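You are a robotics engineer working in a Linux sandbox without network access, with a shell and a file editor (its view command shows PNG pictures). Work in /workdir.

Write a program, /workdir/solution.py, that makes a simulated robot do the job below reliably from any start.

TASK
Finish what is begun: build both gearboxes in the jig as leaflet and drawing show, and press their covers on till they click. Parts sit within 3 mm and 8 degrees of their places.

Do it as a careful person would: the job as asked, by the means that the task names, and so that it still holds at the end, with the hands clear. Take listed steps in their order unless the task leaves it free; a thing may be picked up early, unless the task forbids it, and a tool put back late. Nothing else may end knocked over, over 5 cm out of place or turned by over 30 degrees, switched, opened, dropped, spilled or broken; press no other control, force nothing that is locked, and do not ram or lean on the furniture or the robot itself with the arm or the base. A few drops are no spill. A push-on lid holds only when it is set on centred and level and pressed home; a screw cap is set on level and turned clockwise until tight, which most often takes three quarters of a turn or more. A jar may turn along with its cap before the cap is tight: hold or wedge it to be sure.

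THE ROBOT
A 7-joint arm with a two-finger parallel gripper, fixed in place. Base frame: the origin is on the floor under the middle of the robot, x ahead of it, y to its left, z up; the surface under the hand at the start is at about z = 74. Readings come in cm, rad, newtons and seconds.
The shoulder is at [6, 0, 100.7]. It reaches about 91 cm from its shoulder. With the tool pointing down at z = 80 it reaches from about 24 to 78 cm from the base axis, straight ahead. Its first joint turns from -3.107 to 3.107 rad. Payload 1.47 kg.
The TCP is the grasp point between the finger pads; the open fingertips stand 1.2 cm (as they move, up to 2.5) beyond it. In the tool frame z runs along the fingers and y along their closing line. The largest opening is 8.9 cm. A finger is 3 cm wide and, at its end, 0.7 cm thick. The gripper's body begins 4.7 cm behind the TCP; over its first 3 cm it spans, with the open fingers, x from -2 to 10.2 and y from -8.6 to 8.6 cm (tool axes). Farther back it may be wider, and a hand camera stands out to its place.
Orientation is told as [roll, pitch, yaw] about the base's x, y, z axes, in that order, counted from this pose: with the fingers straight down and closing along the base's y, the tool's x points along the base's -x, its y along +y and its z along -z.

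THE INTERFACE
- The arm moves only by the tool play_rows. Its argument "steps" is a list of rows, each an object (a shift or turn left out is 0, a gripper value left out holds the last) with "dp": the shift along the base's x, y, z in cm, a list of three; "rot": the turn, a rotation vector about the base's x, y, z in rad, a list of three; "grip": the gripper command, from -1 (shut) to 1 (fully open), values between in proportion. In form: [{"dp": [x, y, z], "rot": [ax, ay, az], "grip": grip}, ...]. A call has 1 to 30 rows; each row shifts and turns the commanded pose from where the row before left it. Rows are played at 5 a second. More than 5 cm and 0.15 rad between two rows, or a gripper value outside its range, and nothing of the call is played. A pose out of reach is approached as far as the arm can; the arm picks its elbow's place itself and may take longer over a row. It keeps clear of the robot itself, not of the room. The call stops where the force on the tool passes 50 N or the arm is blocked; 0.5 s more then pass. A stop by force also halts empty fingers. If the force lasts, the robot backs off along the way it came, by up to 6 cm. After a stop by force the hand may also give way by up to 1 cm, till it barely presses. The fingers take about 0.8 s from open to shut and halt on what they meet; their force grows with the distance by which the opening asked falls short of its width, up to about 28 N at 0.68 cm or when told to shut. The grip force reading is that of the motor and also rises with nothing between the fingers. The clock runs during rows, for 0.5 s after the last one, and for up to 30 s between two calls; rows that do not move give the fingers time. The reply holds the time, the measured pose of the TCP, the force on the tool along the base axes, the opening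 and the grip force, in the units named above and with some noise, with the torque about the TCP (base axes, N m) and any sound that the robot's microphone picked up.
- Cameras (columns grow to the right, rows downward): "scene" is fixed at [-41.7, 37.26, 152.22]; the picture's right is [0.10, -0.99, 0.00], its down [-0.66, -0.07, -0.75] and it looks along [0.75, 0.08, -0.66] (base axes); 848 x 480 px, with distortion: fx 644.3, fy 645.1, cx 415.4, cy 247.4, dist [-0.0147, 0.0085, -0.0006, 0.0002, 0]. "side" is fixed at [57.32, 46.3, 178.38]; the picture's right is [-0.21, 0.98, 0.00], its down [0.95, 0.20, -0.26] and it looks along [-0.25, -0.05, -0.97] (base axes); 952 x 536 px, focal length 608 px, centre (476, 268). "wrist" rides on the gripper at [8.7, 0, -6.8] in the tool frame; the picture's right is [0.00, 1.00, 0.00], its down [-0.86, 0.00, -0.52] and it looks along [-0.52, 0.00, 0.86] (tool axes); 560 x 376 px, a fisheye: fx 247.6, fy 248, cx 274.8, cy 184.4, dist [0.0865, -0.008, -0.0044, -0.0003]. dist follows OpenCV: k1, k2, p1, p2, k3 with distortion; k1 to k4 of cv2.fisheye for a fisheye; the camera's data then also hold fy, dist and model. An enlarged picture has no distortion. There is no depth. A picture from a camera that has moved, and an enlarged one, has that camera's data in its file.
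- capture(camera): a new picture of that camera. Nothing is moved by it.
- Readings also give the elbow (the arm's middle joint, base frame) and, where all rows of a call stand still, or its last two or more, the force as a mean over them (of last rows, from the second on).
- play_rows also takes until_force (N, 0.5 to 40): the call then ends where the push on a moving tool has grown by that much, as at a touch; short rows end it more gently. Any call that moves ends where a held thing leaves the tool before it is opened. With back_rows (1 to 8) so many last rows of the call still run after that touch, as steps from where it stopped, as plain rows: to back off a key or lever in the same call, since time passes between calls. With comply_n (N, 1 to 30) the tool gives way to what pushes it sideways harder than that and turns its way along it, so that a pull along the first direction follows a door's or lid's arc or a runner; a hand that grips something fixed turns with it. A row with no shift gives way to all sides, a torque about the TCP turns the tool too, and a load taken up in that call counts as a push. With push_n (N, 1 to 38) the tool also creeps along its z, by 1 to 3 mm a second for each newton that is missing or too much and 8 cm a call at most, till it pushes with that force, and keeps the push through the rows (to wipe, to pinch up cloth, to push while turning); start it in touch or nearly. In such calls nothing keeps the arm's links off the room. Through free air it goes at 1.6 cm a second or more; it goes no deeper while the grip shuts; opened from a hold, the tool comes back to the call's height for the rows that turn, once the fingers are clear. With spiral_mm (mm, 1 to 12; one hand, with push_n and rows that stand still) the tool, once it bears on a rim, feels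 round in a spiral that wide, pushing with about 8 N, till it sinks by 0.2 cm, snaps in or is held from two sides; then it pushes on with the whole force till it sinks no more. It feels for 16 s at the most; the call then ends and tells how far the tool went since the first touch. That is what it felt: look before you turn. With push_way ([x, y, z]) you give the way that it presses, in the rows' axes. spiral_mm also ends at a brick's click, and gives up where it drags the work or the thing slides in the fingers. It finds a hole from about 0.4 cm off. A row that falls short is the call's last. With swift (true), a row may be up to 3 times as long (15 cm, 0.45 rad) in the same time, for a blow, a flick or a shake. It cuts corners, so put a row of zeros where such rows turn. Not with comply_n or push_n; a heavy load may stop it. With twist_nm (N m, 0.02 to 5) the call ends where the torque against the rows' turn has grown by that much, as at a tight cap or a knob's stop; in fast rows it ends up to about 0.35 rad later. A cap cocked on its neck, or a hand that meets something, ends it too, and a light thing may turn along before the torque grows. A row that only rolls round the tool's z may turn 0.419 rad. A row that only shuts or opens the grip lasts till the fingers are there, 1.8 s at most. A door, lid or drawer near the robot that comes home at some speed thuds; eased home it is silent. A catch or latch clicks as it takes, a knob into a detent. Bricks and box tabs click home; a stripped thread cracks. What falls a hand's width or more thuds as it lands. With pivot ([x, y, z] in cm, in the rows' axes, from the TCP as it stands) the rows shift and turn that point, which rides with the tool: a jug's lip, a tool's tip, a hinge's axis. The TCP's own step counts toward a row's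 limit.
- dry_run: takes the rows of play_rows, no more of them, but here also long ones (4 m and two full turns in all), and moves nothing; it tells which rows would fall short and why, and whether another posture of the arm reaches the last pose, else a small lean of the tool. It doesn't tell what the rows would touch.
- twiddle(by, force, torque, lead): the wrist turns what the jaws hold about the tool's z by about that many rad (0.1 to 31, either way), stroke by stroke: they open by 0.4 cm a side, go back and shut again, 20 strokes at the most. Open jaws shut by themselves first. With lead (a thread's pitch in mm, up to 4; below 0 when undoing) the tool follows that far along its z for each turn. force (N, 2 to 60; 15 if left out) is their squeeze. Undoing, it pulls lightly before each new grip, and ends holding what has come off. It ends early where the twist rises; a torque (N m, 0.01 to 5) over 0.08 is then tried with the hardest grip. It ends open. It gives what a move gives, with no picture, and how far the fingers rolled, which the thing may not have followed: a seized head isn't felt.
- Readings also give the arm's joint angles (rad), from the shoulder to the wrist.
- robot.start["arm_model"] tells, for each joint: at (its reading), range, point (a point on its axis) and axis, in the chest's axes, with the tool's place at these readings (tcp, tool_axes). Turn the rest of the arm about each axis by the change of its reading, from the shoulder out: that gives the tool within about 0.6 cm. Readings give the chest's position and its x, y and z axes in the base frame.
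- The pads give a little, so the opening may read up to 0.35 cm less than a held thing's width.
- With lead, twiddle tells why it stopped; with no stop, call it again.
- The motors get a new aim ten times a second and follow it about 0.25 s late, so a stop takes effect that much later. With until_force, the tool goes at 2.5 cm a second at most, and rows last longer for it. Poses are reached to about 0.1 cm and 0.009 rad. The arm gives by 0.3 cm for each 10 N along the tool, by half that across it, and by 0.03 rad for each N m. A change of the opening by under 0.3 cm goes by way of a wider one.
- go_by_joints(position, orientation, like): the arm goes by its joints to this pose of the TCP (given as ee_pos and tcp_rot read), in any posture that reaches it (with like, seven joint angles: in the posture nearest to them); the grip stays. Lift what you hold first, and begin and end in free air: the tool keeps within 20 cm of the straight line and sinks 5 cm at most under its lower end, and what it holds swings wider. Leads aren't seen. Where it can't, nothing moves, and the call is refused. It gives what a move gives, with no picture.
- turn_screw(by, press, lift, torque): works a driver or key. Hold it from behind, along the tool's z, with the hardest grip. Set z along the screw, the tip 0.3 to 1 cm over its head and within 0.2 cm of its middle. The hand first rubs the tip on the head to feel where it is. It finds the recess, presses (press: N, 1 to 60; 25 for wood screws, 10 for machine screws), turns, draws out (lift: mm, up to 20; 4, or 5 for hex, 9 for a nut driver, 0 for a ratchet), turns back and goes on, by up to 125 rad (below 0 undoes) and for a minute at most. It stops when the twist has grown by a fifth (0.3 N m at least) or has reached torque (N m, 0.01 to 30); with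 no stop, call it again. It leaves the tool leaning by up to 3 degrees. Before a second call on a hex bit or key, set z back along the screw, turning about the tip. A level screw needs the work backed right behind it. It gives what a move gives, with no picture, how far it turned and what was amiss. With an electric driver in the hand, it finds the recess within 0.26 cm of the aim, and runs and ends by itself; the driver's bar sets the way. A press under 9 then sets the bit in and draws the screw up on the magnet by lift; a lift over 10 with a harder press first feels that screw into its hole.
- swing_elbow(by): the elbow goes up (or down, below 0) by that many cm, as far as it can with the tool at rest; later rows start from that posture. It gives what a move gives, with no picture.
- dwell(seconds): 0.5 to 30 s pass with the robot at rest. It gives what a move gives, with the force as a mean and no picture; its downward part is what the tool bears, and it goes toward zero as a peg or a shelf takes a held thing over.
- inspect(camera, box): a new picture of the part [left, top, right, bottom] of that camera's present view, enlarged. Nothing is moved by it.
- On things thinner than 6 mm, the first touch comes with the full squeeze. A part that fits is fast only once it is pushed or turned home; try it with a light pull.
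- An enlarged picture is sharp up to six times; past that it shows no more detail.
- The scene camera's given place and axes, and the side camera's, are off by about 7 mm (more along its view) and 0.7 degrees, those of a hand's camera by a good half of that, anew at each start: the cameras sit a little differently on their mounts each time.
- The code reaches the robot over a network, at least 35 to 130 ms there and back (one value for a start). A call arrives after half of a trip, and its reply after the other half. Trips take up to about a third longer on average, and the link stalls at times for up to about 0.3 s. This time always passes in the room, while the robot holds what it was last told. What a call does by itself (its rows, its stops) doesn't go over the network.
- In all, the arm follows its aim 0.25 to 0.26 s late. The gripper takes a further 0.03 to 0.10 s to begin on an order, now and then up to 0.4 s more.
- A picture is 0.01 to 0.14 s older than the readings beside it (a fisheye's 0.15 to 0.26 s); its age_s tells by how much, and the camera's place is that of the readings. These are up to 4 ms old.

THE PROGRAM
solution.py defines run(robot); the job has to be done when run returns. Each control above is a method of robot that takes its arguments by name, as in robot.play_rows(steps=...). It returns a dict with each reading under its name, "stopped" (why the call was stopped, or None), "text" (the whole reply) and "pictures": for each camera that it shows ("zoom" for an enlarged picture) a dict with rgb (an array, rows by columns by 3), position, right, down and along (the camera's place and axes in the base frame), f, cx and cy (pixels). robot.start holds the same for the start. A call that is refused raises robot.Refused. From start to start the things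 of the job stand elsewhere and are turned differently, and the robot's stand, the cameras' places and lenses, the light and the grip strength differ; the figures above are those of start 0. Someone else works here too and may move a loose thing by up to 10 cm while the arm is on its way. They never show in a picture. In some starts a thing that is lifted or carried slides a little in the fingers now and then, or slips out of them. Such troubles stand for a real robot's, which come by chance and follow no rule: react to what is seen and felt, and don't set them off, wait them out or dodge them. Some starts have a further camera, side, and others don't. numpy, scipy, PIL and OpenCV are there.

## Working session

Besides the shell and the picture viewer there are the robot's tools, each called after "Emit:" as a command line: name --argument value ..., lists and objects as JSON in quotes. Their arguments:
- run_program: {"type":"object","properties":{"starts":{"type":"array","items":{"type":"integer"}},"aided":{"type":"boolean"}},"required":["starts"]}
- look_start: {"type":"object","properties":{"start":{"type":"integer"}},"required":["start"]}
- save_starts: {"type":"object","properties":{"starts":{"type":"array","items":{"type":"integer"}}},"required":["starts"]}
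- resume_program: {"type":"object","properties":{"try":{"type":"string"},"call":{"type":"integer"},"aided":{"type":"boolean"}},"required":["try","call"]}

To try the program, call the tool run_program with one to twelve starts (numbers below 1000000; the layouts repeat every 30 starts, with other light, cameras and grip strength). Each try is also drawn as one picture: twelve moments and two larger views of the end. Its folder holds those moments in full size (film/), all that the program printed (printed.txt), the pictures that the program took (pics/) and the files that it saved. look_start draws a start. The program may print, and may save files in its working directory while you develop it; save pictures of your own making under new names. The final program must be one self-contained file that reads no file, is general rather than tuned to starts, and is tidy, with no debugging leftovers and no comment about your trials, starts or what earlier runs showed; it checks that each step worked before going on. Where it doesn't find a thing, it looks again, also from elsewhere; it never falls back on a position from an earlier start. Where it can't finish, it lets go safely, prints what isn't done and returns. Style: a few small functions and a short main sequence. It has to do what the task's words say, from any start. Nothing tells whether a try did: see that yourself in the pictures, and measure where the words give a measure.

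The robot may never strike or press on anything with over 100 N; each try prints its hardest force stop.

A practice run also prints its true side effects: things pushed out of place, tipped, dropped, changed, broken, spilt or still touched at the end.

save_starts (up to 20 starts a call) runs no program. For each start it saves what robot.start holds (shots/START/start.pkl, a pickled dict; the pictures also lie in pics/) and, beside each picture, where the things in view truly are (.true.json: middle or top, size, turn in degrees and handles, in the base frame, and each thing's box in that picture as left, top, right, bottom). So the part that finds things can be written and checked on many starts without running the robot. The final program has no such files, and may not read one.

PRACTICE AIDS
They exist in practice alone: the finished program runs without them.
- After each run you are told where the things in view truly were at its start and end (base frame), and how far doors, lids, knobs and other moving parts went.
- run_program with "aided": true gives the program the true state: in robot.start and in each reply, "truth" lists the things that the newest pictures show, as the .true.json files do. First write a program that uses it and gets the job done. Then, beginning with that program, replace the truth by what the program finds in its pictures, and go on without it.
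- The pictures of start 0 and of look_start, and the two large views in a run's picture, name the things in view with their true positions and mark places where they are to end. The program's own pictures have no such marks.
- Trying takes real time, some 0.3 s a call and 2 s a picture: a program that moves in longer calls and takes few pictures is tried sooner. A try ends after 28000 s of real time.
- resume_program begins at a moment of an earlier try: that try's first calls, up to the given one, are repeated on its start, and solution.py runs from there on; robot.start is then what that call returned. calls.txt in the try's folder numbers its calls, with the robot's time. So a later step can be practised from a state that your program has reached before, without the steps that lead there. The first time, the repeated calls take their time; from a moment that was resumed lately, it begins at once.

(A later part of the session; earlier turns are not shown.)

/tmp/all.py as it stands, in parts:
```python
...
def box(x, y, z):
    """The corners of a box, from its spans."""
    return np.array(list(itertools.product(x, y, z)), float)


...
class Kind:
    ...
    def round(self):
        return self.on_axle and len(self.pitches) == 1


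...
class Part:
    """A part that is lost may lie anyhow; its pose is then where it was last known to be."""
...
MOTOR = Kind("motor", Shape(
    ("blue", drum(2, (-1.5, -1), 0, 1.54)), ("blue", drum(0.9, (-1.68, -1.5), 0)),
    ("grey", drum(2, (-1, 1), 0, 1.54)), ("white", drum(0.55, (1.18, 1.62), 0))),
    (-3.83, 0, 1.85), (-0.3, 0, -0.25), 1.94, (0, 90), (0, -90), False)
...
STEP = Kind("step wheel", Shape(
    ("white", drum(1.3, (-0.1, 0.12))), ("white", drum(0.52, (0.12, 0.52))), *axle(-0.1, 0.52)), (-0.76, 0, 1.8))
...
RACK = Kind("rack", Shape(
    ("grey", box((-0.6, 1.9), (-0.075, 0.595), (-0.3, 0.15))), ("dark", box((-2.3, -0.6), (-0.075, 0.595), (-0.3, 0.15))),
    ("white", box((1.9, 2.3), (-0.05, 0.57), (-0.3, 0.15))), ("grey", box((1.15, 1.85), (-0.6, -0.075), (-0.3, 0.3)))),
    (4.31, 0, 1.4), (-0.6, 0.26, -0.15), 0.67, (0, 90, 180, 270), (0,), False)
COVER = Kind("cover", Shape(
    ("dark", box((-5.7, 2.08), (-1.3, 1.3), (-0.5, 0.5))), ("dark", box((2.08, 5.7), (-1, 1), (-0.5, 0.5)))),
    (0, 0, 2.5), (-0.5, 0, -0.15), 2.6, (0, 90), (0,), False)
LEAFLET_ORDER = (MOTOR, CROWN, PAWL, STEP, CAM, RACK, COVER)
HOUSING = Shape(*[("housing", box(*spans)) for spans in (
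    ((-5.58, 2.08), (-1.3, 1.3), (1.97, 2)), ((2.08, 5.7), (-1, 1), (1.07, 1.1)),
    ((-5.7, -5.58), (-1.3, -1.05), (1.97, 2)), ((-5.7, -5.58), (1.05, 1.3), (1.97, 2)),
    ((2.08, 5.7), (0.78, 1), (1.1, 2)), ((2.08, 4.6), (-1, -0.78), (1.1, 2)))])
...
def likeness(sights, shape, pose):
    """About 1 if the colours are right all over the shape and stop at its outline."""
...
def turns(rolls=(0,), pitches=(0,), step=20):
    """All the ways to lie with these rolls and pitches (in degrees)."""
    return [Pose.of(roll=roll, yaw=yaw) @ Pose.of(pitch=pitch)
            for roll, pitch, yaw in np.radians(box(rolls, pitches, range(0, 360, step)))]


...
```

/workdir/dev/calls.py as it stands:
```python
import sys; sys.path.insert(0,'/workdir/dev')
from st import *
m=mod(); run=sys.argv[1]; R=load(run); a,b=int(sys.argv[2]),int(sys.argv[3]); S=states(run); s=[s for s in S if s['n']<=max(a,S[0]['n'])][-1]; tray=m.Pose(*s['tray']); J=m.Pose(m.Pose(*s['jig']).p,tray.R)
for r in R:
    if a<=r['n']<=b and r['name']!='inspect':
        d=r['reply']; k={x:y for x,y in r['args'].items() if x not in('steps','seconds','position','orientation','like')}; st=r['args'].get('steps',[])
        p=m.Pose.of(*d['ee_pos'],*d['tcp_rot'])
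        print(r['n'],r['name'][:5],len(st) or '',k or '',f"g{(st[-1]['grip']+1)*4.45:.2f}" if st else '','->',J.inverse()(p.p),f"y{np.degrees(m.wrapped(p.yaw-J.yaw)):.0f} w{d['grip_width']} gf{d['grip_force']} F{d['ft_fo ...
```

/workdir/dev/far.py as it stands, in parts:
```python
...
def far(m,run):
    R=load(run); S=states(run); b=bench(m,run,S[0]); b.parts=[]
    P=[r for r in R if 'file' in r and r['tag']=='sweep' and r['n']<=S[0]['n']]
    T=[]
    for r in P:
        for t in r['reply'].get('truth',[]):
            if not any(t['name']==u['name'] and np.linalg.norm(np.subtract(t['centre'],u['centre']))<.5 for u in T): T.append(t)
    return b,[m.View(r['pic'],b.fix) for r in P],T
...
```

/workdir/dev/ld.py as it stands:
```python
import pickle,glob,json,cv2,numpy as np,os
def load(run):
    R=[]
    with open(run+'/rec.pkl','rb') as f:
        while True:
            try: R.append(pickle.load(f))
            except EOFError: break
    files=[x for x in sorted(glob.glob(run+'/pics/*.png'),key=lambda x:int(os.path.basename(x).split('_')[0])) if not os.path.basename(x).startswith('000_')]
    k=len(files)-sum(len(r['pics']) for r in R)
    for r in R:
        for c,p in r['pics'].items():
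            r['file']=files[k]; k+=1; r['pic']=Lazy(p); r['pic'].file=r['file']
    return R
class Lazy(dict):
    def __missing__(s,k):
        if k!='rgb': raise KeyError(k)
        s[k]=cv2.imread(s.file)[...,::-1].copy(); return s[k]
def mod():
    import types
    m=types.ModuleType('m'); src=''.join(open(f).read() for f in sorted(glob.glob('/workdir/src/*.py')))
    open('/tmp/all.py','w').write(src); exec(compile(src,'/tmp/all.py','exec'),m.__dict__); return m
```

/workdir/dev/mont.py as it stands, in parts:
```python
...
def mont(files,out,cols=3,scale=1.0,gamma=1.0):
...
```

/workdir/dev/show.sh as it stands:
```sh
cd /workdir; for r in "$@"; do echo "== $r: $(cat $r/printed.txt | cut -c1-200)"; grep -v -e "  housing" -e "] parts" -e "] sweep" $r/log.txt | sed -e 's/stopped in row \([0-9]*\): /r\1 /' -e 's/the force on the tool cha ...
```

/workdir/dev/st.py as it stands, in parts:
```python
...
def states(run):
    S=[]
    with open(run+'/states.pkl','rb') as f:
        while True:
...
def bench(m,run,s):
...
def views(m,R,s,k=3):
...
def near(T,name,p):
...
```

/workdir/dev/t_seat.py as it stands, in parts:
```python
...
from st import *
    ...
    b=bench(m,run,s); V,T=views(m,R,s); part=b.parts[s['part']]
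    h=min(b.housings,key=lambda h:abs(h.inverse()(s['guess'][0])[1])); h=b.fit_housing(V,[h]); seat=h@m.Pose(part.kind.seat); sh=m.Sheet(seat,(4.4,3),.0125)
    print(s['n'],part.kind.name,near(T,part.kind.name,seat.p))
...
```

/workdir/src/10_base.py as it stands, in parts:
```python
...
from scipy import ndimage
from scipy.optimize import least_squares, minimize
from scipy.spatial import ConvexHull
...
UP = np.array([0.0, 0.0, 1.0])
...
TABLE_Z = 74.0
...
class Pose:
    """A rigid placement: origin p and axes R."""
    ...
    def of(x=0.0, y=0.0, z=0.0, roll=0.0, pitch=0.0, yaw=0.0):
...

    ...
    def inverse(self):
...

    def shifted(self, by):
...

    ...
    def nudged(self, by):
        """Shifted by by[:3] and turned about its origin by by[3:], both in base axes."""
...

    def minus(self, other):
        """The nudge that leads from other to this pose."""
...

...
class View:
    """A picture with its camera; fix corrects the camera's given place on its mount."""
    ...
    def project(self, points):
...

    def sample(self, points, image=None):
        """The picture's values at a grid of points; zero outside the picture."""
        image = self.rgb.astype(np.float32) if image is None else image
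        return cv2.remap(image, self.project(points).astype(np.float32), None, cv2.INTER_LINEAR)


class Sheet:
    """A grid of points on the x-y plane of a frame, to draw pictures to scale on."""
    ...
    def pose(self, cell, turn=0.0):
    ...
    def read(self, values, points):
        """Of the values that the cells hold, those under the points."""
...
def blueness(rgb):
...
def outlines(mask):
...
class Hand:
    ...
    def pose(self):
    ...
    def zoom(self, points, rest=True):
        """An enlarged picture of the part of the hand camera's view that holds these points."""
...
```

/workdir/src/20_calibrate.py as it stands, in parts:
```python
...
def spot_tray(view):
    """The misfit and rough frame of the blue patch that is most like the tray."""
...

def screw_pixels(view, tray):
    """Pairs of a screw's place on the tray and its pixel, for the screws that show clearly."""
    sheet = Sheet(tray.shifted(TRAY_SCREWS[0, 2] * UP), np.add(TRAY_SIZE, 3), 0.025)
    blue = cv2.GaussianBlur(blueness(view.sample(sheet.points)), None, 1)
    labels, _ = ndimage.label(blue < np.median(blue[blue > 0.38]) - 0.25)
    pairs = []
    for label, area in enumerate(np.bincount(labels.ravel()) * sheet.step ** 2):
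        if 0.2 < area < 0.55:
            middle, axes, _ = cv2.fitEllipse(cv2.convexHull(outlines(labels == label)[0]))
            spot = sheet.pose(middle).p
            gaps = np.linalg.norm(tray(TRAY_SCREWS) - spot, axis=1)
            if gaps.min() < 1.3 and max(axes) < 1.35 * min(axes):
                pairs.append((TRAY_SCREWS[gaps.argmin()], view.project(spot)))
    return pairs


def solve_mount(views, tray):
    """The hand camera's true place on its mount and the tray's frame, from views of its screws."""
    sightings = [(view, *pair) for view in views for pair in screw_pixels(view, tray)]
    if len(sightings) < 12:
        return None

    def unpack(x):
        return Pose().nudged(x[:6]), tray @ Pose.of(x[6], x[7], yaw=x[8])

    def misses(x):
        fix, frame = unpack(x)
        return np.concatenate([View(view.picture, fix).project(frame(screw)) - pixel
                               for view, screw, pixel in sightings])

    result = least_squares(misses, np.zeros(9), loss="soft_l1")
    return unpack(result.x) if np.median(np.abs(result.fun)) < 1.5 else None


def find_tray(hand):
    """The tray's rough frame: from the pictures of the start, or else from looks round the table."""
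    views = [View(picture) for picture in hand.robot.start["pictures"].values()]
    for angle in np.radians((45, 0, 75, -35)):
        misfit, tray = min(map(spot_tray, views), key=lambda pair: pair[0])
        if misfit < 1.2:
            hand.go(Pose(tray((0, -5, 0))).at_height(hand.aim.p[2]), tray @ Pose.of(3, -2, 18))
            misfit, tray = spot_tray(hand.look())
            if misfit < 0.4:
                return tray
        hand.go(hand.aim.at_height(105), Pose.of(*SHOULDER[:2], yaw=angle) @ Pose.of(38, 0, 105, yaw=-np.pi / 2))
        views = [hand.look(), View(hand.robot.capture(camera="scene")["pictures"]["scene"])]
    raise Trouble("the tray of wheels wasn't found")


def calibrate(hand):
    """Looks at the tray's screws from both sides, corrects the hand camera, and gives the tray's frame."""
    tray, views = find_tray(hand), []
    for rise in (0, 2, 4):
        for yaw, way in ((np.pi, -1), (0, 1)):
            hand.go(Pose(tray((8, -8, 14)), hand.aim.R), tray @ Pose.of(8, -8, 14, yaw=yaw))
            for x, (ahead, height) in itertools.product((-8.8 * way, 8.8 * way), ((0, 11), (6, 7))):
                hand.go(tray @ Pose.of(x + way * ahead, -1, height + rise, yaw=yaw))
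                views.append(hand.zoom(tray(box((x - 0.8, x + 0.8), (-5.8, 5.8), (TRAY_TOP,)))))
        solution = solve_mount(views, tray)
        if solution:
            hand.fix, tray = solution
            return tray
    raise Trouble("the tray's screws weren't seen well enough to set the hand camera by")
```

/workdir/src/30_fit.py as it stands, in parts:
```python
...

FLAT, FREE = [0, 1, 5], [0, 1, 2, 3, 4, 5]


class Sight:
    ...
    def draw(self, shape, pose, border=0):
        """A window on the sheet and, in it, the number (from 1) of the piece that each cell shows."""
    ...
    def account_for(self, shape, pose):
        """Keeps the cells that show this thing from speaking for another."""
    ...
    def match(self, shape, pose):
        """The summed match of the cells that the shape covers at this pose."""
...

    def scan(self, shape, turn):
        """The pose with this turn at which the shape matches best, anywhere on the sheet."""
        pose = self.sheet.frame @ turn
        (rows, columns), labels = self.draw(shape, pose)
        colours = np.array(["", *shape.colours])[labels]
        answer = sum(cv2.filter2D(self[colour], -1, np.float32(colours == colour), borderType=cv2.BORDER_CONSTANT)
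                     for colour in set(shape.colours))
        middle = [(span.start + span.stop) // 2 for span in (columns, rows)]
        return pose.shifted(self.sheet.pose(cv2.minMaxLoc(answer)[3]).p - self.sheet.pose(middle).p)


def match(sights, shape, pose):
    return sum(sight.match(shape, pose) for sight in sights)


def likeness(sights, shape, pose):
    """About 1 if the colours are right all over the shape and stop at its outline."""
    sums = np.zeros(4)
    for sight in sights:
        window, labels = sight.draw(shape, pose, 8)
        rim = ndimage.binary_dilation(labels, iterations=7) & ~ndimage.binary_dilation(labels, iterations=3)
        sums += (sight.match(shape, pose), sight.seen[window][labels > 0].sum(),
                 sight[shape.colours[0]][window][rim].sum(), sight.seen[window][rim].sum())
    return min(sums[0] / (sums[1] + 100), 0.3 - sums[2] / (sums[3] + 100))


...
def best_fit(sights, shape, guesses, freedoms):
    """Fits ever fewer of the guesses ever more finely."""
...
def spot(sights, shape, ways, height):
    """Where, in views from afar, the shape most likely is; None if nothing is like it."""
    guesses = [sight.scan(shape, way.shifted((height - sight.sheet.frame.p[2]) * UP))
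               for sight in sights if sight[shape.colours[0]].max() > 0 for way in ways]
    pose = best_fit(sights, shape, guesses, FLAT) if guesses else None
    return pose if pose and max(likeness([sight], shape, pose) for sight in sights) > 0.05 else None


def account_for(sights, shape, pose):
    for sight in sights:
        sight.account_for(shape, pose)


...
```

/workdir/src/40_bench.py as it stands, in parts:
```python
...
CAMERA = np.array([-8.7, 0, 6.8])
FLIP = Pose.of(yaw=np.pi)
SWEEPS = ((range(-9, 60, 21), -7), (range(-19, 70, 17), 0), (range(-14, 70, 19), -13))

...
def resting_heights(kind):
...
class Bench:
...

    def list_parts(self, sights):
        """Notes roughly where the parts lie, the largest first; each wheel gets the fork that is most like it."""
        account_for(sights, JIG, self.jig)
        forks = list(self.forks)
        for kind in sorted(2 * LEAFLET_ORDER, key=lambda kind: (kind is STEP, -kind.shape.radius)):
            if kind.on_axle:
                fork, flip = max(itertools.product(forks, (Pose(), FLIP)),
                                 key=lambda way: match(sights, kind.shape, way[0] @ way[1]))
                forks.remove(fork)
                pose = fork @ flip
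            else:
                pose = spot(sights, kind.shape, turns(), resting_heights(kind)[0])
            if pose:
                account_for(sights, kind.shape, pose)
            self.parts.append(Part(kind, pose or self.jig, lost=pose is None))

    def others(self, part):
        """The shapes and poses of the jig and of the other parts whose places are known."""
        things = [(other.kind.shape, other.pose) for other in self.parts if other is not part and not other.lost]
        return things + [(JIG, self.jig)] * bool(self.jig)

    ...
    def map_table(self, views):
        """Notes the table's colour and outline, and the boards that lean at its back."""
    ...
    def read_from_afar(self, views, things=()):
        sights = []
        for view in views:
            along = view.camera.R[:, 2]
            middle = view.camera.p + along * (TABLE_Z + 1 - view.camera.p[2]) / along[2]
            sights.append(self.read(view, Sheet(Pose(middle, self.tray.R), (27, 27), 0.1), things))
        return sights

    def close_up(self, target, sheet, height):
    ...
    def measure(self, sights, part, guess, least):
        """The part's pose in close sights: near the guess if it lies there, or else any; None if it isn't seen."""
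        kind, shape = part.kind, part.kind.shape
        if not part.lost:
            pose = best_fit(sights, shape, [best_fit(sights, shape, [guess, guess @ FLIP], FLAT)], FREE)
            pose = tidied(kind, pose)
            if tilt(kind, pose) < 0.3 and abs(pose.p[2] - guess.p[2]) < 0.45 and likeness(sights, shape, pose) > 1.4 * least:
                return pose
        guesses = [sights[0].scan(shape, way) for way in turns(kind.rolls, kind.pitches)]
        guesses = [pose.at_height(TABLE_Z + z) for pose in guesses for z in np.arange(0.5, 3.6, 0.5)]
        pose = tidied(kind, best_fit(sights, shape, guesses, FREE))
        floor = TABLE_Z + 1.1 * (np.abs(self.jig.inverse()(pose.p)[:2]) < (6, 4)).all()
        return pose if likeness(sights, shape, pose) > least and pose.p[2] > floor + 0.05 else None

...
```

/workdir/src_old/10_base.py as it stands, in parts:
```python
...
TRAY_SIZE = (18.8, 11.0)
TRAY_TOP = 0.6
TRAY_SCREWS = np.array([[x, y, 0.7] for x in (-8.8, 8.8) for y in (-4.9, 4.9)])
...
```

View /workdir/v/a.jpg

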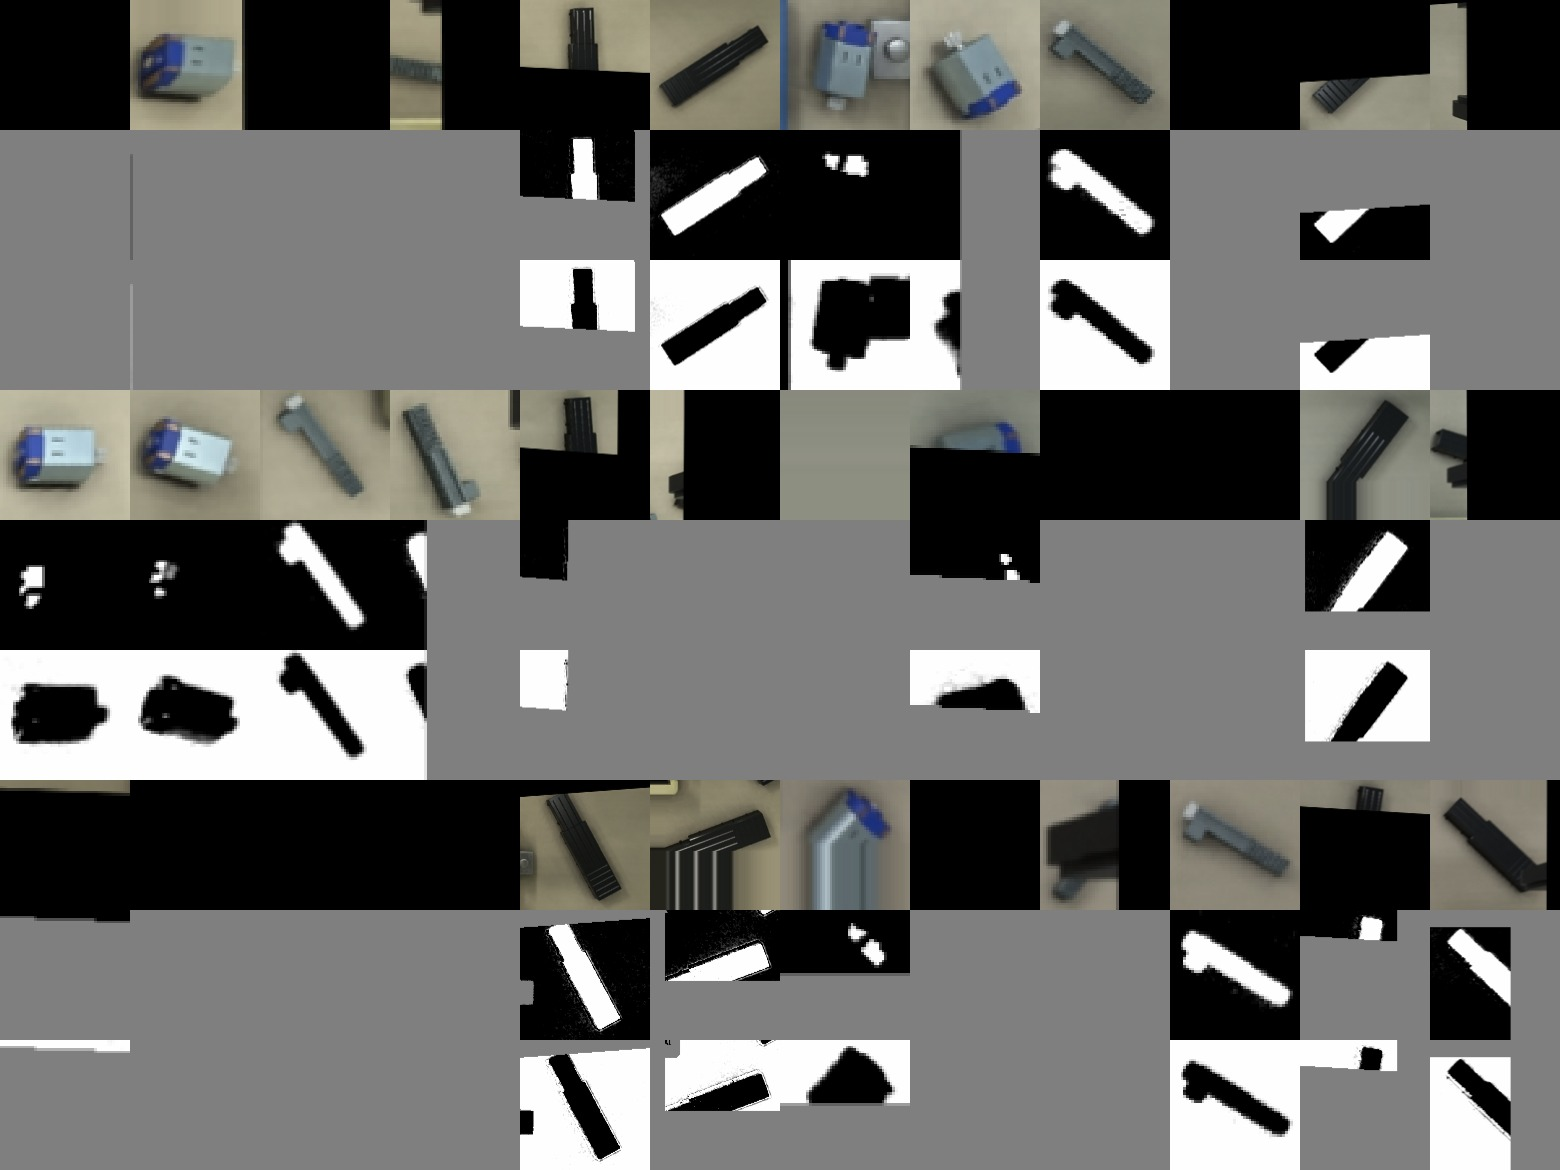

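```bash
cd /workdir && python - <<'E'
import re
def sub(f,a,b,c=1):
    s=open(f).read(); assert s.count(a)>=1,(f,a); open(f,'w').write(s.replace(a,b) if c==0 else s.replace(a,b,c))
f='src/20_calibrate.py'
s=open(f).read()
a=s.index('def screw_pixels'); b=s.index('def find_tray')
s=s[:a]+'''def screw_pixels(view, tray, slack):
    """Pairs of a screw's place on the tray and its pixel, for the screws that show clearly."""
    sheet = Sheet(tray.shifted(TRAY_SCREWS[0, 2] * UP), np.add(TRAY_SIZE, 5), 0.025)
    blue = cv2.GaussianBlur(blueness(view.sample(sheet.points)), None, 1)
    labels, _ = ndimage.label(blue < np.median(blue[blue > 0.38]) - 0.25)
    pairs = []
    for label, area in enumerate(np.bincount(labels.ravel()) * sheet.step ** 2):
        if 0.2 < area < 0.55:
            middle, axes, _ = cv2.fitEllipse(cv2.convexHull(outlines(labels == label)[0]))
            spot = sheet.pose(middle).p
            gaps = np.linalg.norm(tray(TRAY_SCREWS) - spot, axis=1)
            if gaps.min() < slack and max(axes) < 1.35 * min(axes):
                pairs.append((TRAY_SCREWS[gaps.argmin()], view.project(spot)))
    return pairs


def solve_mount(pictures, rough):
    """The hand camera's true place on its mount and the tray's frame, from pictures of its screws."""
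    def unpack(x):
        return Pose().nudged(x[:6]), rough @ Pose.of(x[6], x[7], yaw=x[8])

    def misses(x):
        fix, tray = unpack(x)
        return np.concatenate([x[:3], 60 * x[3:6], *(View(picture, fix).project(tray(screw)) - pixel
                                                     for picture, screw, pixel in sightings)])

    best = np.zeros(9)
    for slack in (2.6, 0.7):
        fix, tray = unpack(best)
        sightings = [(picture, *pair) for picture in pictures for pair in screw_pixels(View(picture, fix), tray, slack)]
        best = least_squares(misses, best, loss="soft_l1").x
    from_both_sides = len(sightings) > 1.3 * len(pictures)
    return unpack(best) if from_both_sides and np.median(np.abs(misses(best))) < 1.5 else None


'''+s[b:]
s=s.replace("tray @ Pose.of(3, -2, 18))","tray @ Pose.of(0, -2, 18))")
s=s.replace("tray, views = find_tray(hand), []","tray, pictures = find_tray(hand), []")
s=s.replace("views.append(hand.zoom(tray(box((x - 0.8, x + 0.8), (-5.8, 5.8), (TRAY_TOP,)))))","pictures.append(hand.zoom(tray(box((x - 0.8, x + 0.8), (-6.6, 6.6), (TRAY_TOP,)))).picture)")
s=s.replace("solve_mount(views, tray)\n        if","solve_mount(pictures, tray)\n        if")
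open(f,'w').write(s)
sub('src/10_base.py','''    def sample(self, points, image=None):
        """The picture's values at a grid of points; zero outside the picture."""
        image = self.rgb.astype(np.float32) if image is None else image
        return cv2.remap(image, self.project(points).astype(np.float32), None, cv2.INTER_LINEAR)
''','''    def middle(self, z):
        """The point at this height that an enlarged picture shows in its middle."""
        ray = self.camera.R @ np.r_[(np.divide(self.rgb.shape[1::-1], 2) - self.centre) / self.focal, 1]
        return self.camera.p + ray * (z - self.camera.p[2]) / ray[2]

    def sample(self, points):
        """The picture's colours at a grid of points; zero outside the picture."""
        return cv2.remap(np.float32(self.rgb), np.float32(self.project(points)), None, cv2.INTER_LINEAR)
''')
sub('src/40_bench.py','''        sights = []
        for view in views:
            along = view.camera.R[:, 2]
            middle = view.camera.p + along * (TABLE_Z + 1 - view.camera.p[2]) / along[2]
            sights.append(self.read(view, Sheet(Pose(middle, self.tray.R), (27, 27), 0.1), things))
        return sights
''','''        return [self.read(view, Sheet(Pose(view.middle(TABLE_Z + 1), self.tray.R), (34, 34), 0.1), things) for view in views]
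''')
E
cat > dev/t_far.py <<'E'
import sys,time; sys.path.insert(0,'/workdir/dev')
from far import *
m=mod()
for run in sys.argv[1:]:
    b,V,T=far(m,run); t=time.time(); b.map_table(V); sights=b.read_from_afar(V); true=b.jig
    j=m.spot(sights,m.JIG,[m.Pose.of(yaw=y) for y in np.radians(range(-90,90,15))],74); b.list_parts(sights); out=[]; used=set()
    for p in b.parts:
        n=near(T,p.kind.name,p.pose.p); e=np.linalg.norm((np.array(n['centre'])-p.pose.p)[:2]) if n else 9
        if p.lost: out.append(p.kind.name+' LOST')
        elif e>.6 or id(n) in used: out.append(f"{p.kind.name} {e:.1f} {true.inverse()(p.pose.p)[:2]}")
        used.add(id(n))
    print(run[5:],f'{time.time()-t:.0f}s','jig',j and np.linalg.norm(j.p-true.p).round(2),' | '.join(out),flush=True)
E
cat > dev/t_cal3.py <<'E'
import sys,time; sys.path.insert(0,'/workdir/dev')
from st import *
m=mod()
for run in sys.argv[1:]:
    R=load(run); s=states(run)[0]; P=[r for r in R if 'file' in r and r['tag']=='cal']
    _,rough=m.spot_tray(m.View([r for r in P if r['name']=='capture'][-1]['pic'])); pics=[r['pic'] for r in P if r['name']=='inspect'][:8]
    o=m.solve_mount(pics,rough); print(run[5:],o and (o[0].minus(m.Pose())*[1,1,1,57,57,57],o[0].minus(m.Pose(*s['fix']))*[1,1,1,57,57,57],rough.inverse()(o[1].p)[:2]))
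E
python dev/t_cal3.py runs/020_start*; python - <<'E'
import sys; sys.path.insert(0,'/workdir/dev')
from far import *
m=mod(); b,V,T=far(m,'runs/020_start15')
for v in V[:3]:
    h,w=v.rgb.shape[:2]; c=[]
    for px in ((0,0),(w,0),(w,h),(0,h)):
        ray=v.camera.R@np.r_[(px-v.centre)/v.focal,1]; c.append(b.tray.inverse()(v.camera.p+ray*(75-v.camera.p[2])/ray[2])[:2].round())
    print(v.rgb.shape,v.centre,v.focal,b.tray.inverse()(v.middle(75)),c)
E
```

```text
020_start0 (array([ 0.03, -0.31,  1.13, -0.43,  0.49, -0.11]), array([ 0.  ,  0.  ,  0.  ,  0.01, -0.01, -0.01]), array([0.01, 0.16]))
020_start1 (array([-0.03,  0.17,  0.1 , -0.56, -0.13, -0.12]), array([-0.  ,  0.  ,  0.  ,  0.01,  0.  , -0.  ]), array([ 0.6 , -0.05]))
020_start10 (array([ 0.25,  0.31,  0.07,  0.29,  0.14, -0.35]), array([-0.  , -0.  , -0.  , -0.  ,  0.01,  0.  ]), array([0.31, 0.37]))
020_start15 (array([ 0.32, -0.19,  0.48,  0.29, -0.37,  0.38]), array([ 0.,  0., -0.,  0., -0.,  0.]), array([-0.02,  0.2 ]))
020_start16 (array([-0.37, -0.3 , -0.02, -0.45, -0.34,  0.21]), array([-0.  ,  0.  ,  0.  ,  0.01,  0.01,  0.01]), array([ 0.06, -0.5 ]))
020_start22 (array([-0.21,  0.01, -0.28, -0.09,  0.12,  0.21]), array([ 0.  , -0.  ,  0.  , -0.01, -0.01, -0.  ]), array([ 0.06, -0.07]))
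020_start3 (array([ 0.01, -0.17, -0.28, -0.02, -0.36, -0.02]), array([-0.  ,  0.  ,  0.  ,  0.01,  0.01,  0.  ]), array([-0.19, -0.06]))
020_start4 (array([ 0.23,  0.37, -0.01,  0.13,  0.28,  0.23]), array([ 0.  , -0.  ,  0.  , -0.  , -0.01, -0.01]), array([0.49, 0.44]))
020_start6 (array([ 0.47,  0.41,  0.6 , -0.33, -0.03,  0.21]), array([ 8.28,  4.07,  2.46, -0.04, -0.03,  0.02]), array([0.81, 0.53]))
020_start7 (array([ 0.03, -0.19,  0.94, -0.03,  0.44, -0.4 ]), array([-0.  ,  0.  , -0.  ,  0.01,  0.  ,  0.  ]), array([0.26, 0.14]))
(560, 560, 3) [513.5 484.6] [422.4 422.4] [-15.36 -19.48   1.  ] [array([-26., -28.]), array([-26.,  -5.]), array([ 5., -3.]), array([  4., -47.])]
(560, 560, 3) [ 53.3 481.2] [422. 422.] [-15.04   5.5    1.  ] [array([-26.,  -9.]), array([-26.,  14.]), array([ 5., 33.]), array([  5., -11.])]
(560, 560, 3) [513.8 483.7] [419.4 419.4] [  5.83 -19.59   1.  ] [array([ -5., -28.]), array([-5., -5.]), array([26., -3.]), array([ 26., -48.])]
```

```bash
cd /workdir && (python dev/t_far.py runs/020_start{0,1,10,15,16} > /tmp/a.txt 2>&1 & python dev/t_far.py runs/020_start{22,3,4,7} runs/017_start2 > /tmp/b.txt 2>&1; wait); cat /tmp/a.txt /tmp/b.txt
```

```text
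020_start0 47s jig 0.05 rack 12.1 [ 1.33 -2.65]
020_start1 45s jig 0.07 
020_start10 57s jig 0.1 
020_start15 39s jig 0.04 rack 5.8 [ 0.88 -2.46]
020_start16 42s jig 0.09 
020_start22 50s jig 0.1 
020_start3 49s jig 0.04 
020_start4 54s jig 0.03 
020_start7 37s jig 0.09 rack 5.5 [ 0.11 -2.65] | rack 0.0 [ 1.22 -8.05] | crown wheel 14.1 [-14.8    1.12] | cam wheel 4.4 [-19.2    1.12] | step wheel 8.8 [-28.     1.11]
017_start2 39s jig 0.04 
```

```bash
cd /workdir && cat > dev/ed.py <<'E'
def sub(f,a,b):
    f='/workdir/src/'+f; s=open(f).read(); assert s.count(a)==1,(f,s.count(a),a); open(f,'w').write(s.replace(a,b))
def between(f,a,b,new):
    f='/workdir/src/'+f; s=open(f).read(); i=s.index(a); j=s.index(b,i) if b else len(s); open(f,'w').write(s[:i]+new+s[j:])
E
python - <<'E'
import sys; sys.path.insert(0,'dev')
from ed import *
between('30_fit.py','    def scan(self','def match(sights','''    def scan(self, shape, turn, alone=0):
        """The best match of the shape with this turn anywhere on the sheet, and its pose there.

        If the shape is to lie alone, all that is round it and isn't known counts against it.
        """
        pose = self.sheet.frame @ turn
        (rows, columns), labels = self.draw(shape, pose, 8)
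        colours = np.array(["", *shape.colours])[labels]
        layers = [(self[colour], colours == colour) for colour in set(shape.colours)]
        layers += [(np.minimum(self["table"], 0) * self.free, rim_of(labels))] * alone
        answer = sum(cv2.filter2D(values, -1, np.float32(mask), borderType=cv2.BORDER_CONSTANT) for values, mask in layers)
        _, best, _, cell = cv2.minMaxLoc(answer)
        middle = [(span.start + span.stop) // 2 for span in (columns, rows)]
        return best, pose.shifted(self.sheet.pose(cell).p - self.sheet.pose(middle).p)


def rim_of(labels):
    return ndimage.binary_dilation(labels, iterations=7) & ~ndimage.binary_dilation(labels, iterations=3)


''')
sub('30_fit.py','''        rim = ndimage.binary_dilation(labels, iterations=7) & ~ndimage.binary_dilation(labels, iterations=3)
''','''        rim = rim_of(labels)
''')
between('30_fit.py','    guesses = [sight.scan(shape, way.shifted','def account_for(sights','''    best, pose = max((sight.scan(shape, way.shifted((height - sight.sheet.frame.p[2]) * UP), alone=1)
                      for sight in sights for way in ways), key=lambda pair: pair[0])
    return best_fit(sights, shape, [pose, pose @ FLIP], FLAT) if best > 10 else None


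''')
sub('40_bench.py','''sights[0].scan(shape, way) for''','''sights[0].scan(shape, way)[1] for''')
sub('40_bench.py','''FLIP = Pose.of(yaw=np.pi)
''','')
sub('30_fit.py','''[0, 1, 2, 3, 4, 5]
''','''[0, 1, 2, 3, 4, 5]
FLIP = Pose.of(yaw=np.pi)
''')
sub('40_bench.py','''key=lambda kind: (kind is STEP, -kind.shape.radius)):''','''key=lambda kind: (kind is STEP, kind is not MOTOR, -kind.shape.radius)):''')
E
cat >> dev/t_far.py <<'E'
E
sed -i 's/^m=mod()$/m=mod(); SC=[]; _sp=m.spot\ndef sp(sights,shape,ways,h):\n    SC.append(round(max(s.scan(shape,w.shifted((h-s.sheet.frame.p[2])*m.UP),1)[0] for s in sights for w in ways))); return _sp(sights,shape,ways,h)\nif "-s" in sys.argv: m.spot=sp; sys.argv.remove("-s")/' dev/t_far.py; sed -i "s/' | '.join(out),flush=True)/' | '.join(out),SC,flush=True); SC.clear()/" dev/t_far.py
(python dev/t_far.py -s runs/020_start{0,1,10,15,16} > /tmp/a.txt 2>&1 & python dev/t_far.py -s runs/020_start{22,3,4,7} runs/017_start2 > /tmp/b.txt 2>&1; wait); cat /tmp/a.txt /tmp/b.txt
```

```text
020_start0 107s jig 0.06 rack 12.1 [ 1.23 -2.7 ] [6442, 435, 346, 2146, 1890, 327, 281]
020_start1 102s jig 0.07  [7074, 411, 358, 2408, 2258, 270, 237]
020_start10 98s jig 0.1  [7052, 359, 326, 2418, 2012, 342, 284]
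020_start15 87s jig 0.14 rack 6.0 [ 0.58 -2.45] [5591, 447, 435, 1773, 1557, 352, 273]
020_start16 107s jig 0.02 motor 16.8 [ 17.67 -10.99] [7224, 318, 249, 1807, 1685, 428, 337]
020_start22 104s jig 0.15  [6956, 504, 410, 2351, 2049, 430, 333]
020_start3 101s jig 0.02 motor 13.7 [ -7.32 -10.57] [7460, 403, 334, 2207, 1320, 321, 236]
020_start4 100s jig 0.03  [6610, 549, 374, 2323, 2253, 410, 292]
020_start7 94s jig 0.01 rack 5.4 [ 0.7  -2.58] | crown wheel 14.1 [-14.8    1.12] | cam wheel 4.4 [-19.2    1.12] | step wheel 8.8 [-28.     1.11] [6240, 402, 256, 1885, 1752, 312, 274]
017_start2 106s jig 0.04  [7469, 467, 360, 2572, 2190, 379, 349]
```

```bash
cd /workdir && python - <<'E'
import sys; sys.path.insert(0,'dev')
from ed import *
between('40_bench.py','    def list_parts','    def others','''    def list_parts(self, sights):
        """Notes roughly where the parts lie: the wheels and pawls in the forks, the rest on the table."""
        wheels = [kind for kind in 2 * LEAFLET_ORDER if kind.on_axle]
        ways = [[max((fork, fork @ FLIP), key=lambda pose: match(sights, kind.shape, pose)) for fork in self.forks]
                for kind in wheels]
        scores = [[likeness(sights, kind.shape, pose) for pose in poses] for kind, poses in zip(wheels, ways)]
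        self.parts = [Part(wheels[n], ways[n][fork]) for n, fork in zip(*linear_sum_assignment(scores, maximize=True))]
        for shape, pose in self.others(None) + [(HOUSING, housing) for housing in self.housings]:
            account_for(sights, shape, pose)
        for kind in (COVER, COVER, MOTOR, MOTOR, RACK, RACK):
            pose = spot(sights, kind.shape, turns(), resting_heights(kind)[0])
            if pose:
                account_for(sights, kind.shape, pose)
            self.parts.append(Part(kind, pose or self.jig, lost=pose is None))

''')
sub('10_base.py','import least_squares, minimize','import least_squares, linear_sum_assignment, minimize')
E
sed -i 's/; b.list_parts(sights); out/; b.housings=[b.jig@p for p in m.POCKETS]; b.list_parts(sights); out/' dev/t_far.py
(python dev/t_far.py runs/020_start{0,1,10,15,16} > /tmp/a.txt 2>&1 & python dev/t_far.py runs/020_start{22,3,4,7} runs/017_start2 > /tmp/b.txt 2>&1; wait); cat /tmp/a.txt /tmp/b.txt; for s in 0 3 10 15 16; do bash dev/show.sh runs/020_start$s | sed -n '/install rack 0/,/install cover 0/p' | head -22; done
```

```text
020_start0 71s jig 0.06  []
020_start1 81s jig 0.07  []
020_start10 84s jig 0.1  []
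020_start15 66s jig 0.14  []
020_start16 74s jig 0.02  []
020_start22 71s jig 0.15  []
020_start3 80s jig 0.02  []
020_start4 83s jig 0.03  []
020_start7 64s jig 0.01 crown wheel 5.1 [-28.     1.11] []
017_start2 63s jig 0.04  []
[684 1068s] install rack 0
[693 1081s]   measure rack [-3.7   8.13  0.37] y-75 tilt 1 like 0.83 1s err 0.2 z0.3 t0
[693 1081s] STAGE rack  w 1.20 pick [-3.42  7.09  0.1 ] y-75 [0. 0.] release [15.36 -2.46  0.15] y-75 [0. 0.] tilt 0
[715 1115s]   measure rack [15.17 -1.18  0.39] y-75 tilt 0 like 0.85 1s err 0.1 z0.3 t0
[723 1131s]    # r13 the held thing left the tool [38.46, 29.54, 80.51] 0.02
[726 1135s]   DROPPED rack [ 7.27 -1.27  6.51] y-23
[726 1135s] SWEEP [31.] -5
[730 1139s]   EXAMINE lost rack [12.27 -1.36  1.  ] y-69
[739 1150s]   measure rack [12.54 -1.38  0.36] y-69 tilt 4 like 1.01 8s err 0.2 z0.3 t0
[763 1194s]   measure rack [4.48 2.15 1.62] y4 tilt 11 like 0.53 1s err 0.3 z1.4 t0
[763 1194s]   NOT SEATED rack [-0.08 -0.14  0.22] [11.  4.  4.]
[763 1194s] NO MOVE rack
[763 1194s]   staging took 11
[772 1217s]   measure rack [4.48 2.14 1.48] y3 tilt 45 like 0.61 8s err 0.2 z1.4 t0
[772 1217s]   NOT SEATED rack [-0.14 -0.15  0.08] [45.  1.  3.]
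[772 1217s] NO MOVE rack
[781 1241s]   measure rack [4.51 2.14 1.48] y2 tilt 49 like 0.57 8s err 0.2 z1.4 t0
[781 1241s]   NOT SEATED rack [-0.07 -0.12  0.08] [49.  3.  2.]
[781 1241s] NO MOVE rack
[790 1265s]   measure rack [4.44 2.15 1.74] y5 tilt 24 like 0.56 9s err 0.4 z1.4 t0
[790 1265s]   NOT SEATED rack [-0.13 -0.11  0.34] [-24.   1.   4.]
[790 1265s] NO MOVE rack
[662 1022s] install rack 0
[664 1027s]   unwind [0.188, -0.389, -0.567, 2.571, -0.257, 0.92, -1.754]
[673 1037s]   measure rack [ 16.63 -10.14   0.32] y95 tilt 1 like 0.91 1s err 0.0 z0.3 t0
[690 1076s]   unwind [0.175, -0.389, -0.545, 2.574, -0.251, 0.918, -1.747]
[699 1085s]   measure rack [4.37 2.36 1.5 ] y0 tilt 3 like 0.60 1s err 0.1 z1.4 t0
[699 1085s]   seated rack [0.01 0.04 0.1 ] [3. 2. 1.]
[699 1085s] install rack 1
[708 1097s]   measure rack NONE 5s
[708 1097s] SWEEP [13.] 0
[712 1108s] SWEEP [-9 12 33 54] -7
[726 1126s]   unwind [-0.421, -0.206, -0.152, 2.466, -0.04, 0.878, -2.119]
[730 1129s] SWEEP [-19  -2  15  32  49  66] 0
[754 1163s]   EXAMINE lost rack [24.71 -4.33  1.  ] y-87
[763 1188s]   measure rack [24.87 -4.5   0.32] y-88 tilt 1 like 0.99 8s err 0.1 z0.3 t0
[786 1232s]   measure rack [ 4.43 -2.02  1.47] y0 tilt 4 like 0.60 1s err 0.1 z1.4 t0
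[786 1232s]   seated rack [-0.02  0.07  0.07] [ 4. -0.  1.]
[786 1232s] install cover 0
[594 944s] install rack 0
[603 957s]   measure rack [6.41 9.3  0.4 ] y153 tilt 6 like 0.90 1s err 0.2 z0.3 t0
[629 1003s]   measure rack [4.6  2.36 1.68] y3 tilt 8 like 0.43 1s err 0.4 z1.7 t90
[629 1003s]   NOT SEATED rack [0.04 0.09 0.28] [ 8. -0.  3.]
[629 1003s] NO MOVE rack
[638 1023s]   measure rack [4.61 2.39 1.62] y2 tilt 11 like 0.46 1s err 0.4 z1.7 t90
[638 1023s]   NOT SEATED rack [0.07 0.09 0.22] [11.  1.  2.]
[638 1023s] NO MOVE rack
[647 1044s]   measure rack [4.63 2.39 1.62] y2 tilt 11 like 0.45 1s err 0.4 z1.7 t90
[647 1044s]   NOT SEATED rack [0.11 0.12 0.22] [11.  1.  2.]
[647 1044s] NO MOVE rack
[656 1063s]   measure rack [4.61 2.38 1.67] y3 tilt 12 like 0.44 1s err 0.4 z1.7 t90
[656 1063s]   NOT SEATED rack [0.08 0.11 0.27] [12.  1.  3.]
[656 1063s] NO MOVE rack
[656 1063s]   staging took 11
[665 1086s]   measure rack [4.6  2.37 1.74] y3 tilt 17 like 0.45 1s err 0.4 z1.7 t90
[665 1086s]   NOT SEATED rack [0.01 0.1  0.34] [16.  2.  3.]
[665 1086s] NO MOVE rack
[665 1086s]   staging took 11
[674 1109s]   measure rack [4.57 2.36 1.74] y3 tilt 17 like 0.43 1s err 0.4 z1.7 t90
[674 1109s]   NOT SEATED rack [0.07 0.08 0.34] [17.  2.  3.]
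[674 1109s] NO MOVE rack
[747 1202s] install rack 0
[756 1214s]   measure rack [ 5.17 -6.37  0.4 ] y10 tilt 2 like 0.79 1s err 0.2 z0.3 t0
[756 1214s] STAGE rack  w 4.60 pick [ 5.18 -6.25  0.1 ] y-80 [0. 0.] release [  5.21 -10.63   0.15] y-80 [0. 0.] tilt 0
[782 1258s]   measure rack [  5.31 -10.76   0.39] y10 tilt 7 like 0.79 1s err 0.2 z0.3 t0
[804 1292s]   measure rack [4.48 2.4  1.54] y2 tilt 10 like 0.61 1s err 0.2 z1.4 t0
[804 1292s]   seated rack [0.01 0.03 0.14] [10.  1.  2.]
[804 1292s] install rack 1
[813 1306s]   measure rack [ 14.94 -15.84   0.33] y-97 tilt 6 like 0.88 1s err 0.1 z0.3 t0
[839 1348s]   measure rack [ 4.61 -2.05  1.52] y1 tilt 9 like 0.60 1s err 0.1 z1.4 t0
[839 1348s]   seated rack [0.15 0.03 0.12] [9. 1. 1.]
[839 1348s] install cover 0
[571 938s] install rack 0
[580 953s]   measure rack [33.56 -5.46  0.42] y-141 tilt 2 like 0.80 1s err 0.1 z0.3 t0
[603 990s]   measure rack [4.53 2.49 1.51] y1 tilt 4 like 0.56 1s err 0.1 z1.4 t0
[603 990s]   seated rack [0.03 0.07 0.11] [4. 1. 0.]
[603 990s] install rack 1
[612 1007s]   measure rack [14.99  7.53  0.36] y-3 tilt 5 like 0.84 1s err 0.1 z0.3 t0
[633 1041s]   measure rack [ 4.64 -2.    1.51] y1 tilt 4 like 0.56 1s err 0.1 z1.4 t0
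[633 1041s]   seated rack [0.02 0.03 0.11] [4. 2. 1.]
[633 1041s] install cover 0
```

```bash
cd /workdir && sed -i 's/sh=m.Sheet(seat,(4.4,3),.0125)/sh=m.Sheet(seat,(6.2,3) if part.kind is m.RACK else (4.4,3),.0125)/' dev/t_seat.py && python dev/t_seat.py runs/020_start0 754 && cp v/a.jpg v/b.jpg && python dev/t_seat.py runs/020_start10 620 && cp v/a.jpg v/c.jpg && python dev/t_seat.py runs/020_start15 795 && cp v/a.jpg v/d.jpg && python - <<'E'
import sys; sys.path.insert(0,'/workdir/dev')
from st import *
m=mod(); R=load('runs/020_start3'); s=[s for s in states('runs/020_start3') if s['n']==754][0]; V,T=views(m,R,s); b=bench(m,'runs/020_start3',s)
pose=m.Pose.of(*b.jig((24.87,-4.5,.32)),yaw=b.jig.yaw-np.radians(88)); sh=m.Sheet(pose,(6.2,3),.0125)
mont([(255*np.clip(v.sample(sh.points)/220,0,1)**.7).astype(np.uint8)[::-1,:,::-1].copy() for v in V],'v/e.jpg',3)
mont(['v/b.jpg','v/c.jpg','v/d.jpg','v/e.jpg'],'v/a.jpg',1)
E
python dev/calls.py runs/020_start10 604 620
```

```text
754 rack {'name': 'slide rack', 'centre': [39.0, 34.0, 75.4], 'size': [4.6, 1.2, 0.6], 'yaw': -43.0, 'tilt': 0, 'foot_top_z': [75.1, 75.7]}
620 rack {'name': 'slide rack', 'centre': [43.0, 30.7, 75.7], 'size': [4.6, 1.2, 0.6], 'yaw': -45.0, 'tilt': 90, 'foot_top_z': [75.1, 76.3]}
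795 rack {'name': 'slide rack', 'centre': [56.8, 30.7, 75.4], 'size': [4.6, 1.2, 0.6], 'yaw': -45.0, 'tilt': 0, 'foot_top_z': [75.1, 75.7]}
604 play_ 30  g1.67 -> [ 6.93 -1.44  6.35] y153 w1.69 gf0.0 F[-0.1, -0.1, 0.2] 
605 play_ 5  g1.67 -> [6.91 8.84 6.63] y153 w1.69 gf0.1 F[0.9, -0.3, 0.1] 
606 play_ 2  g1.67 -> [6.95 8.8  4.91] y153 w1.69 gf0.0 F[0.5, 0.1, -0.7] 
607 play_ 7 {'until_force': 6} g1.67 -> [6.88 8.77 2.53] y153 w1.69 gf0.0 F[1.1, -0.4, 0.1] 
608 play_ 4  g1.67 -> [6.86 8.76 2.58] y153 w1.69 gf0.0 F[-0.7, -0.1, 0.0] 
609 play_ 4  g1.67 -> [6.84 8.74 2.56] y153 w1.69 gf0.0 F[0.2, -0.9, 0.4] 
610 play_ 4  g1.67 -> [6.89 8.79 2.6 ] y153 w1.69 gf0.1 F[0.4, 0.0, 0.7] 
611 play_ 5  g0.17 -> [6.86 8.79 2.6 ] y153 w0.7 gf27.9 F[-0.4, 0.1, -0.2] 
612 play_ 4  g0.17 -> [6.88 8.77 3.76] y153 w0.7 gf27.6 F[-0.6, -0.1, 1.1] 
613 play_ 30  g0.17 -> [ 4.22 -1.41  6.46] y-16 w0.7 gf27.9 F[0.6, -0.3, 0.2] 
614 play_ 5  g0.17 -> [4.   2.68 6.42] y0 w0.7 gf27.8 F[-0.1, 0.1, 0.2] 
615 play_ 2  g0.17 -> [4.02 2.64 5.69] y0 w0.7 gf27.7 F[0.4, -0.5, 0.1] 
616 play_ 4 {'until_force': 5} g0.17 -> [3.96 2.55 4.52] y0 w0.7 gf27.5 F[-0.1, -0.2, 0.0] 
617 play_ 4  g0.17 -> [3.92 2.48 4.59] y0 w0.7 gf27.9 F[0.4, -0.2, -0.3] 
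618 play_ 3  g1.27 -> [3.92 2.49 4.6 ] y-0 w1.28 gf0.1 F[0.6, -0.2, 0.1] 
619 play_ 3  g1.27 -> [3.93 2.49 4.6 ] y-0 w1.28 gf0.0 F[-0.1, -0.3, 0.0] 
620 play_ 4  g1.27 -> [3.94 2.5  6.03] y-0 w1.28 gf0.2 F[0.6, 0.0, -0.7] 
```

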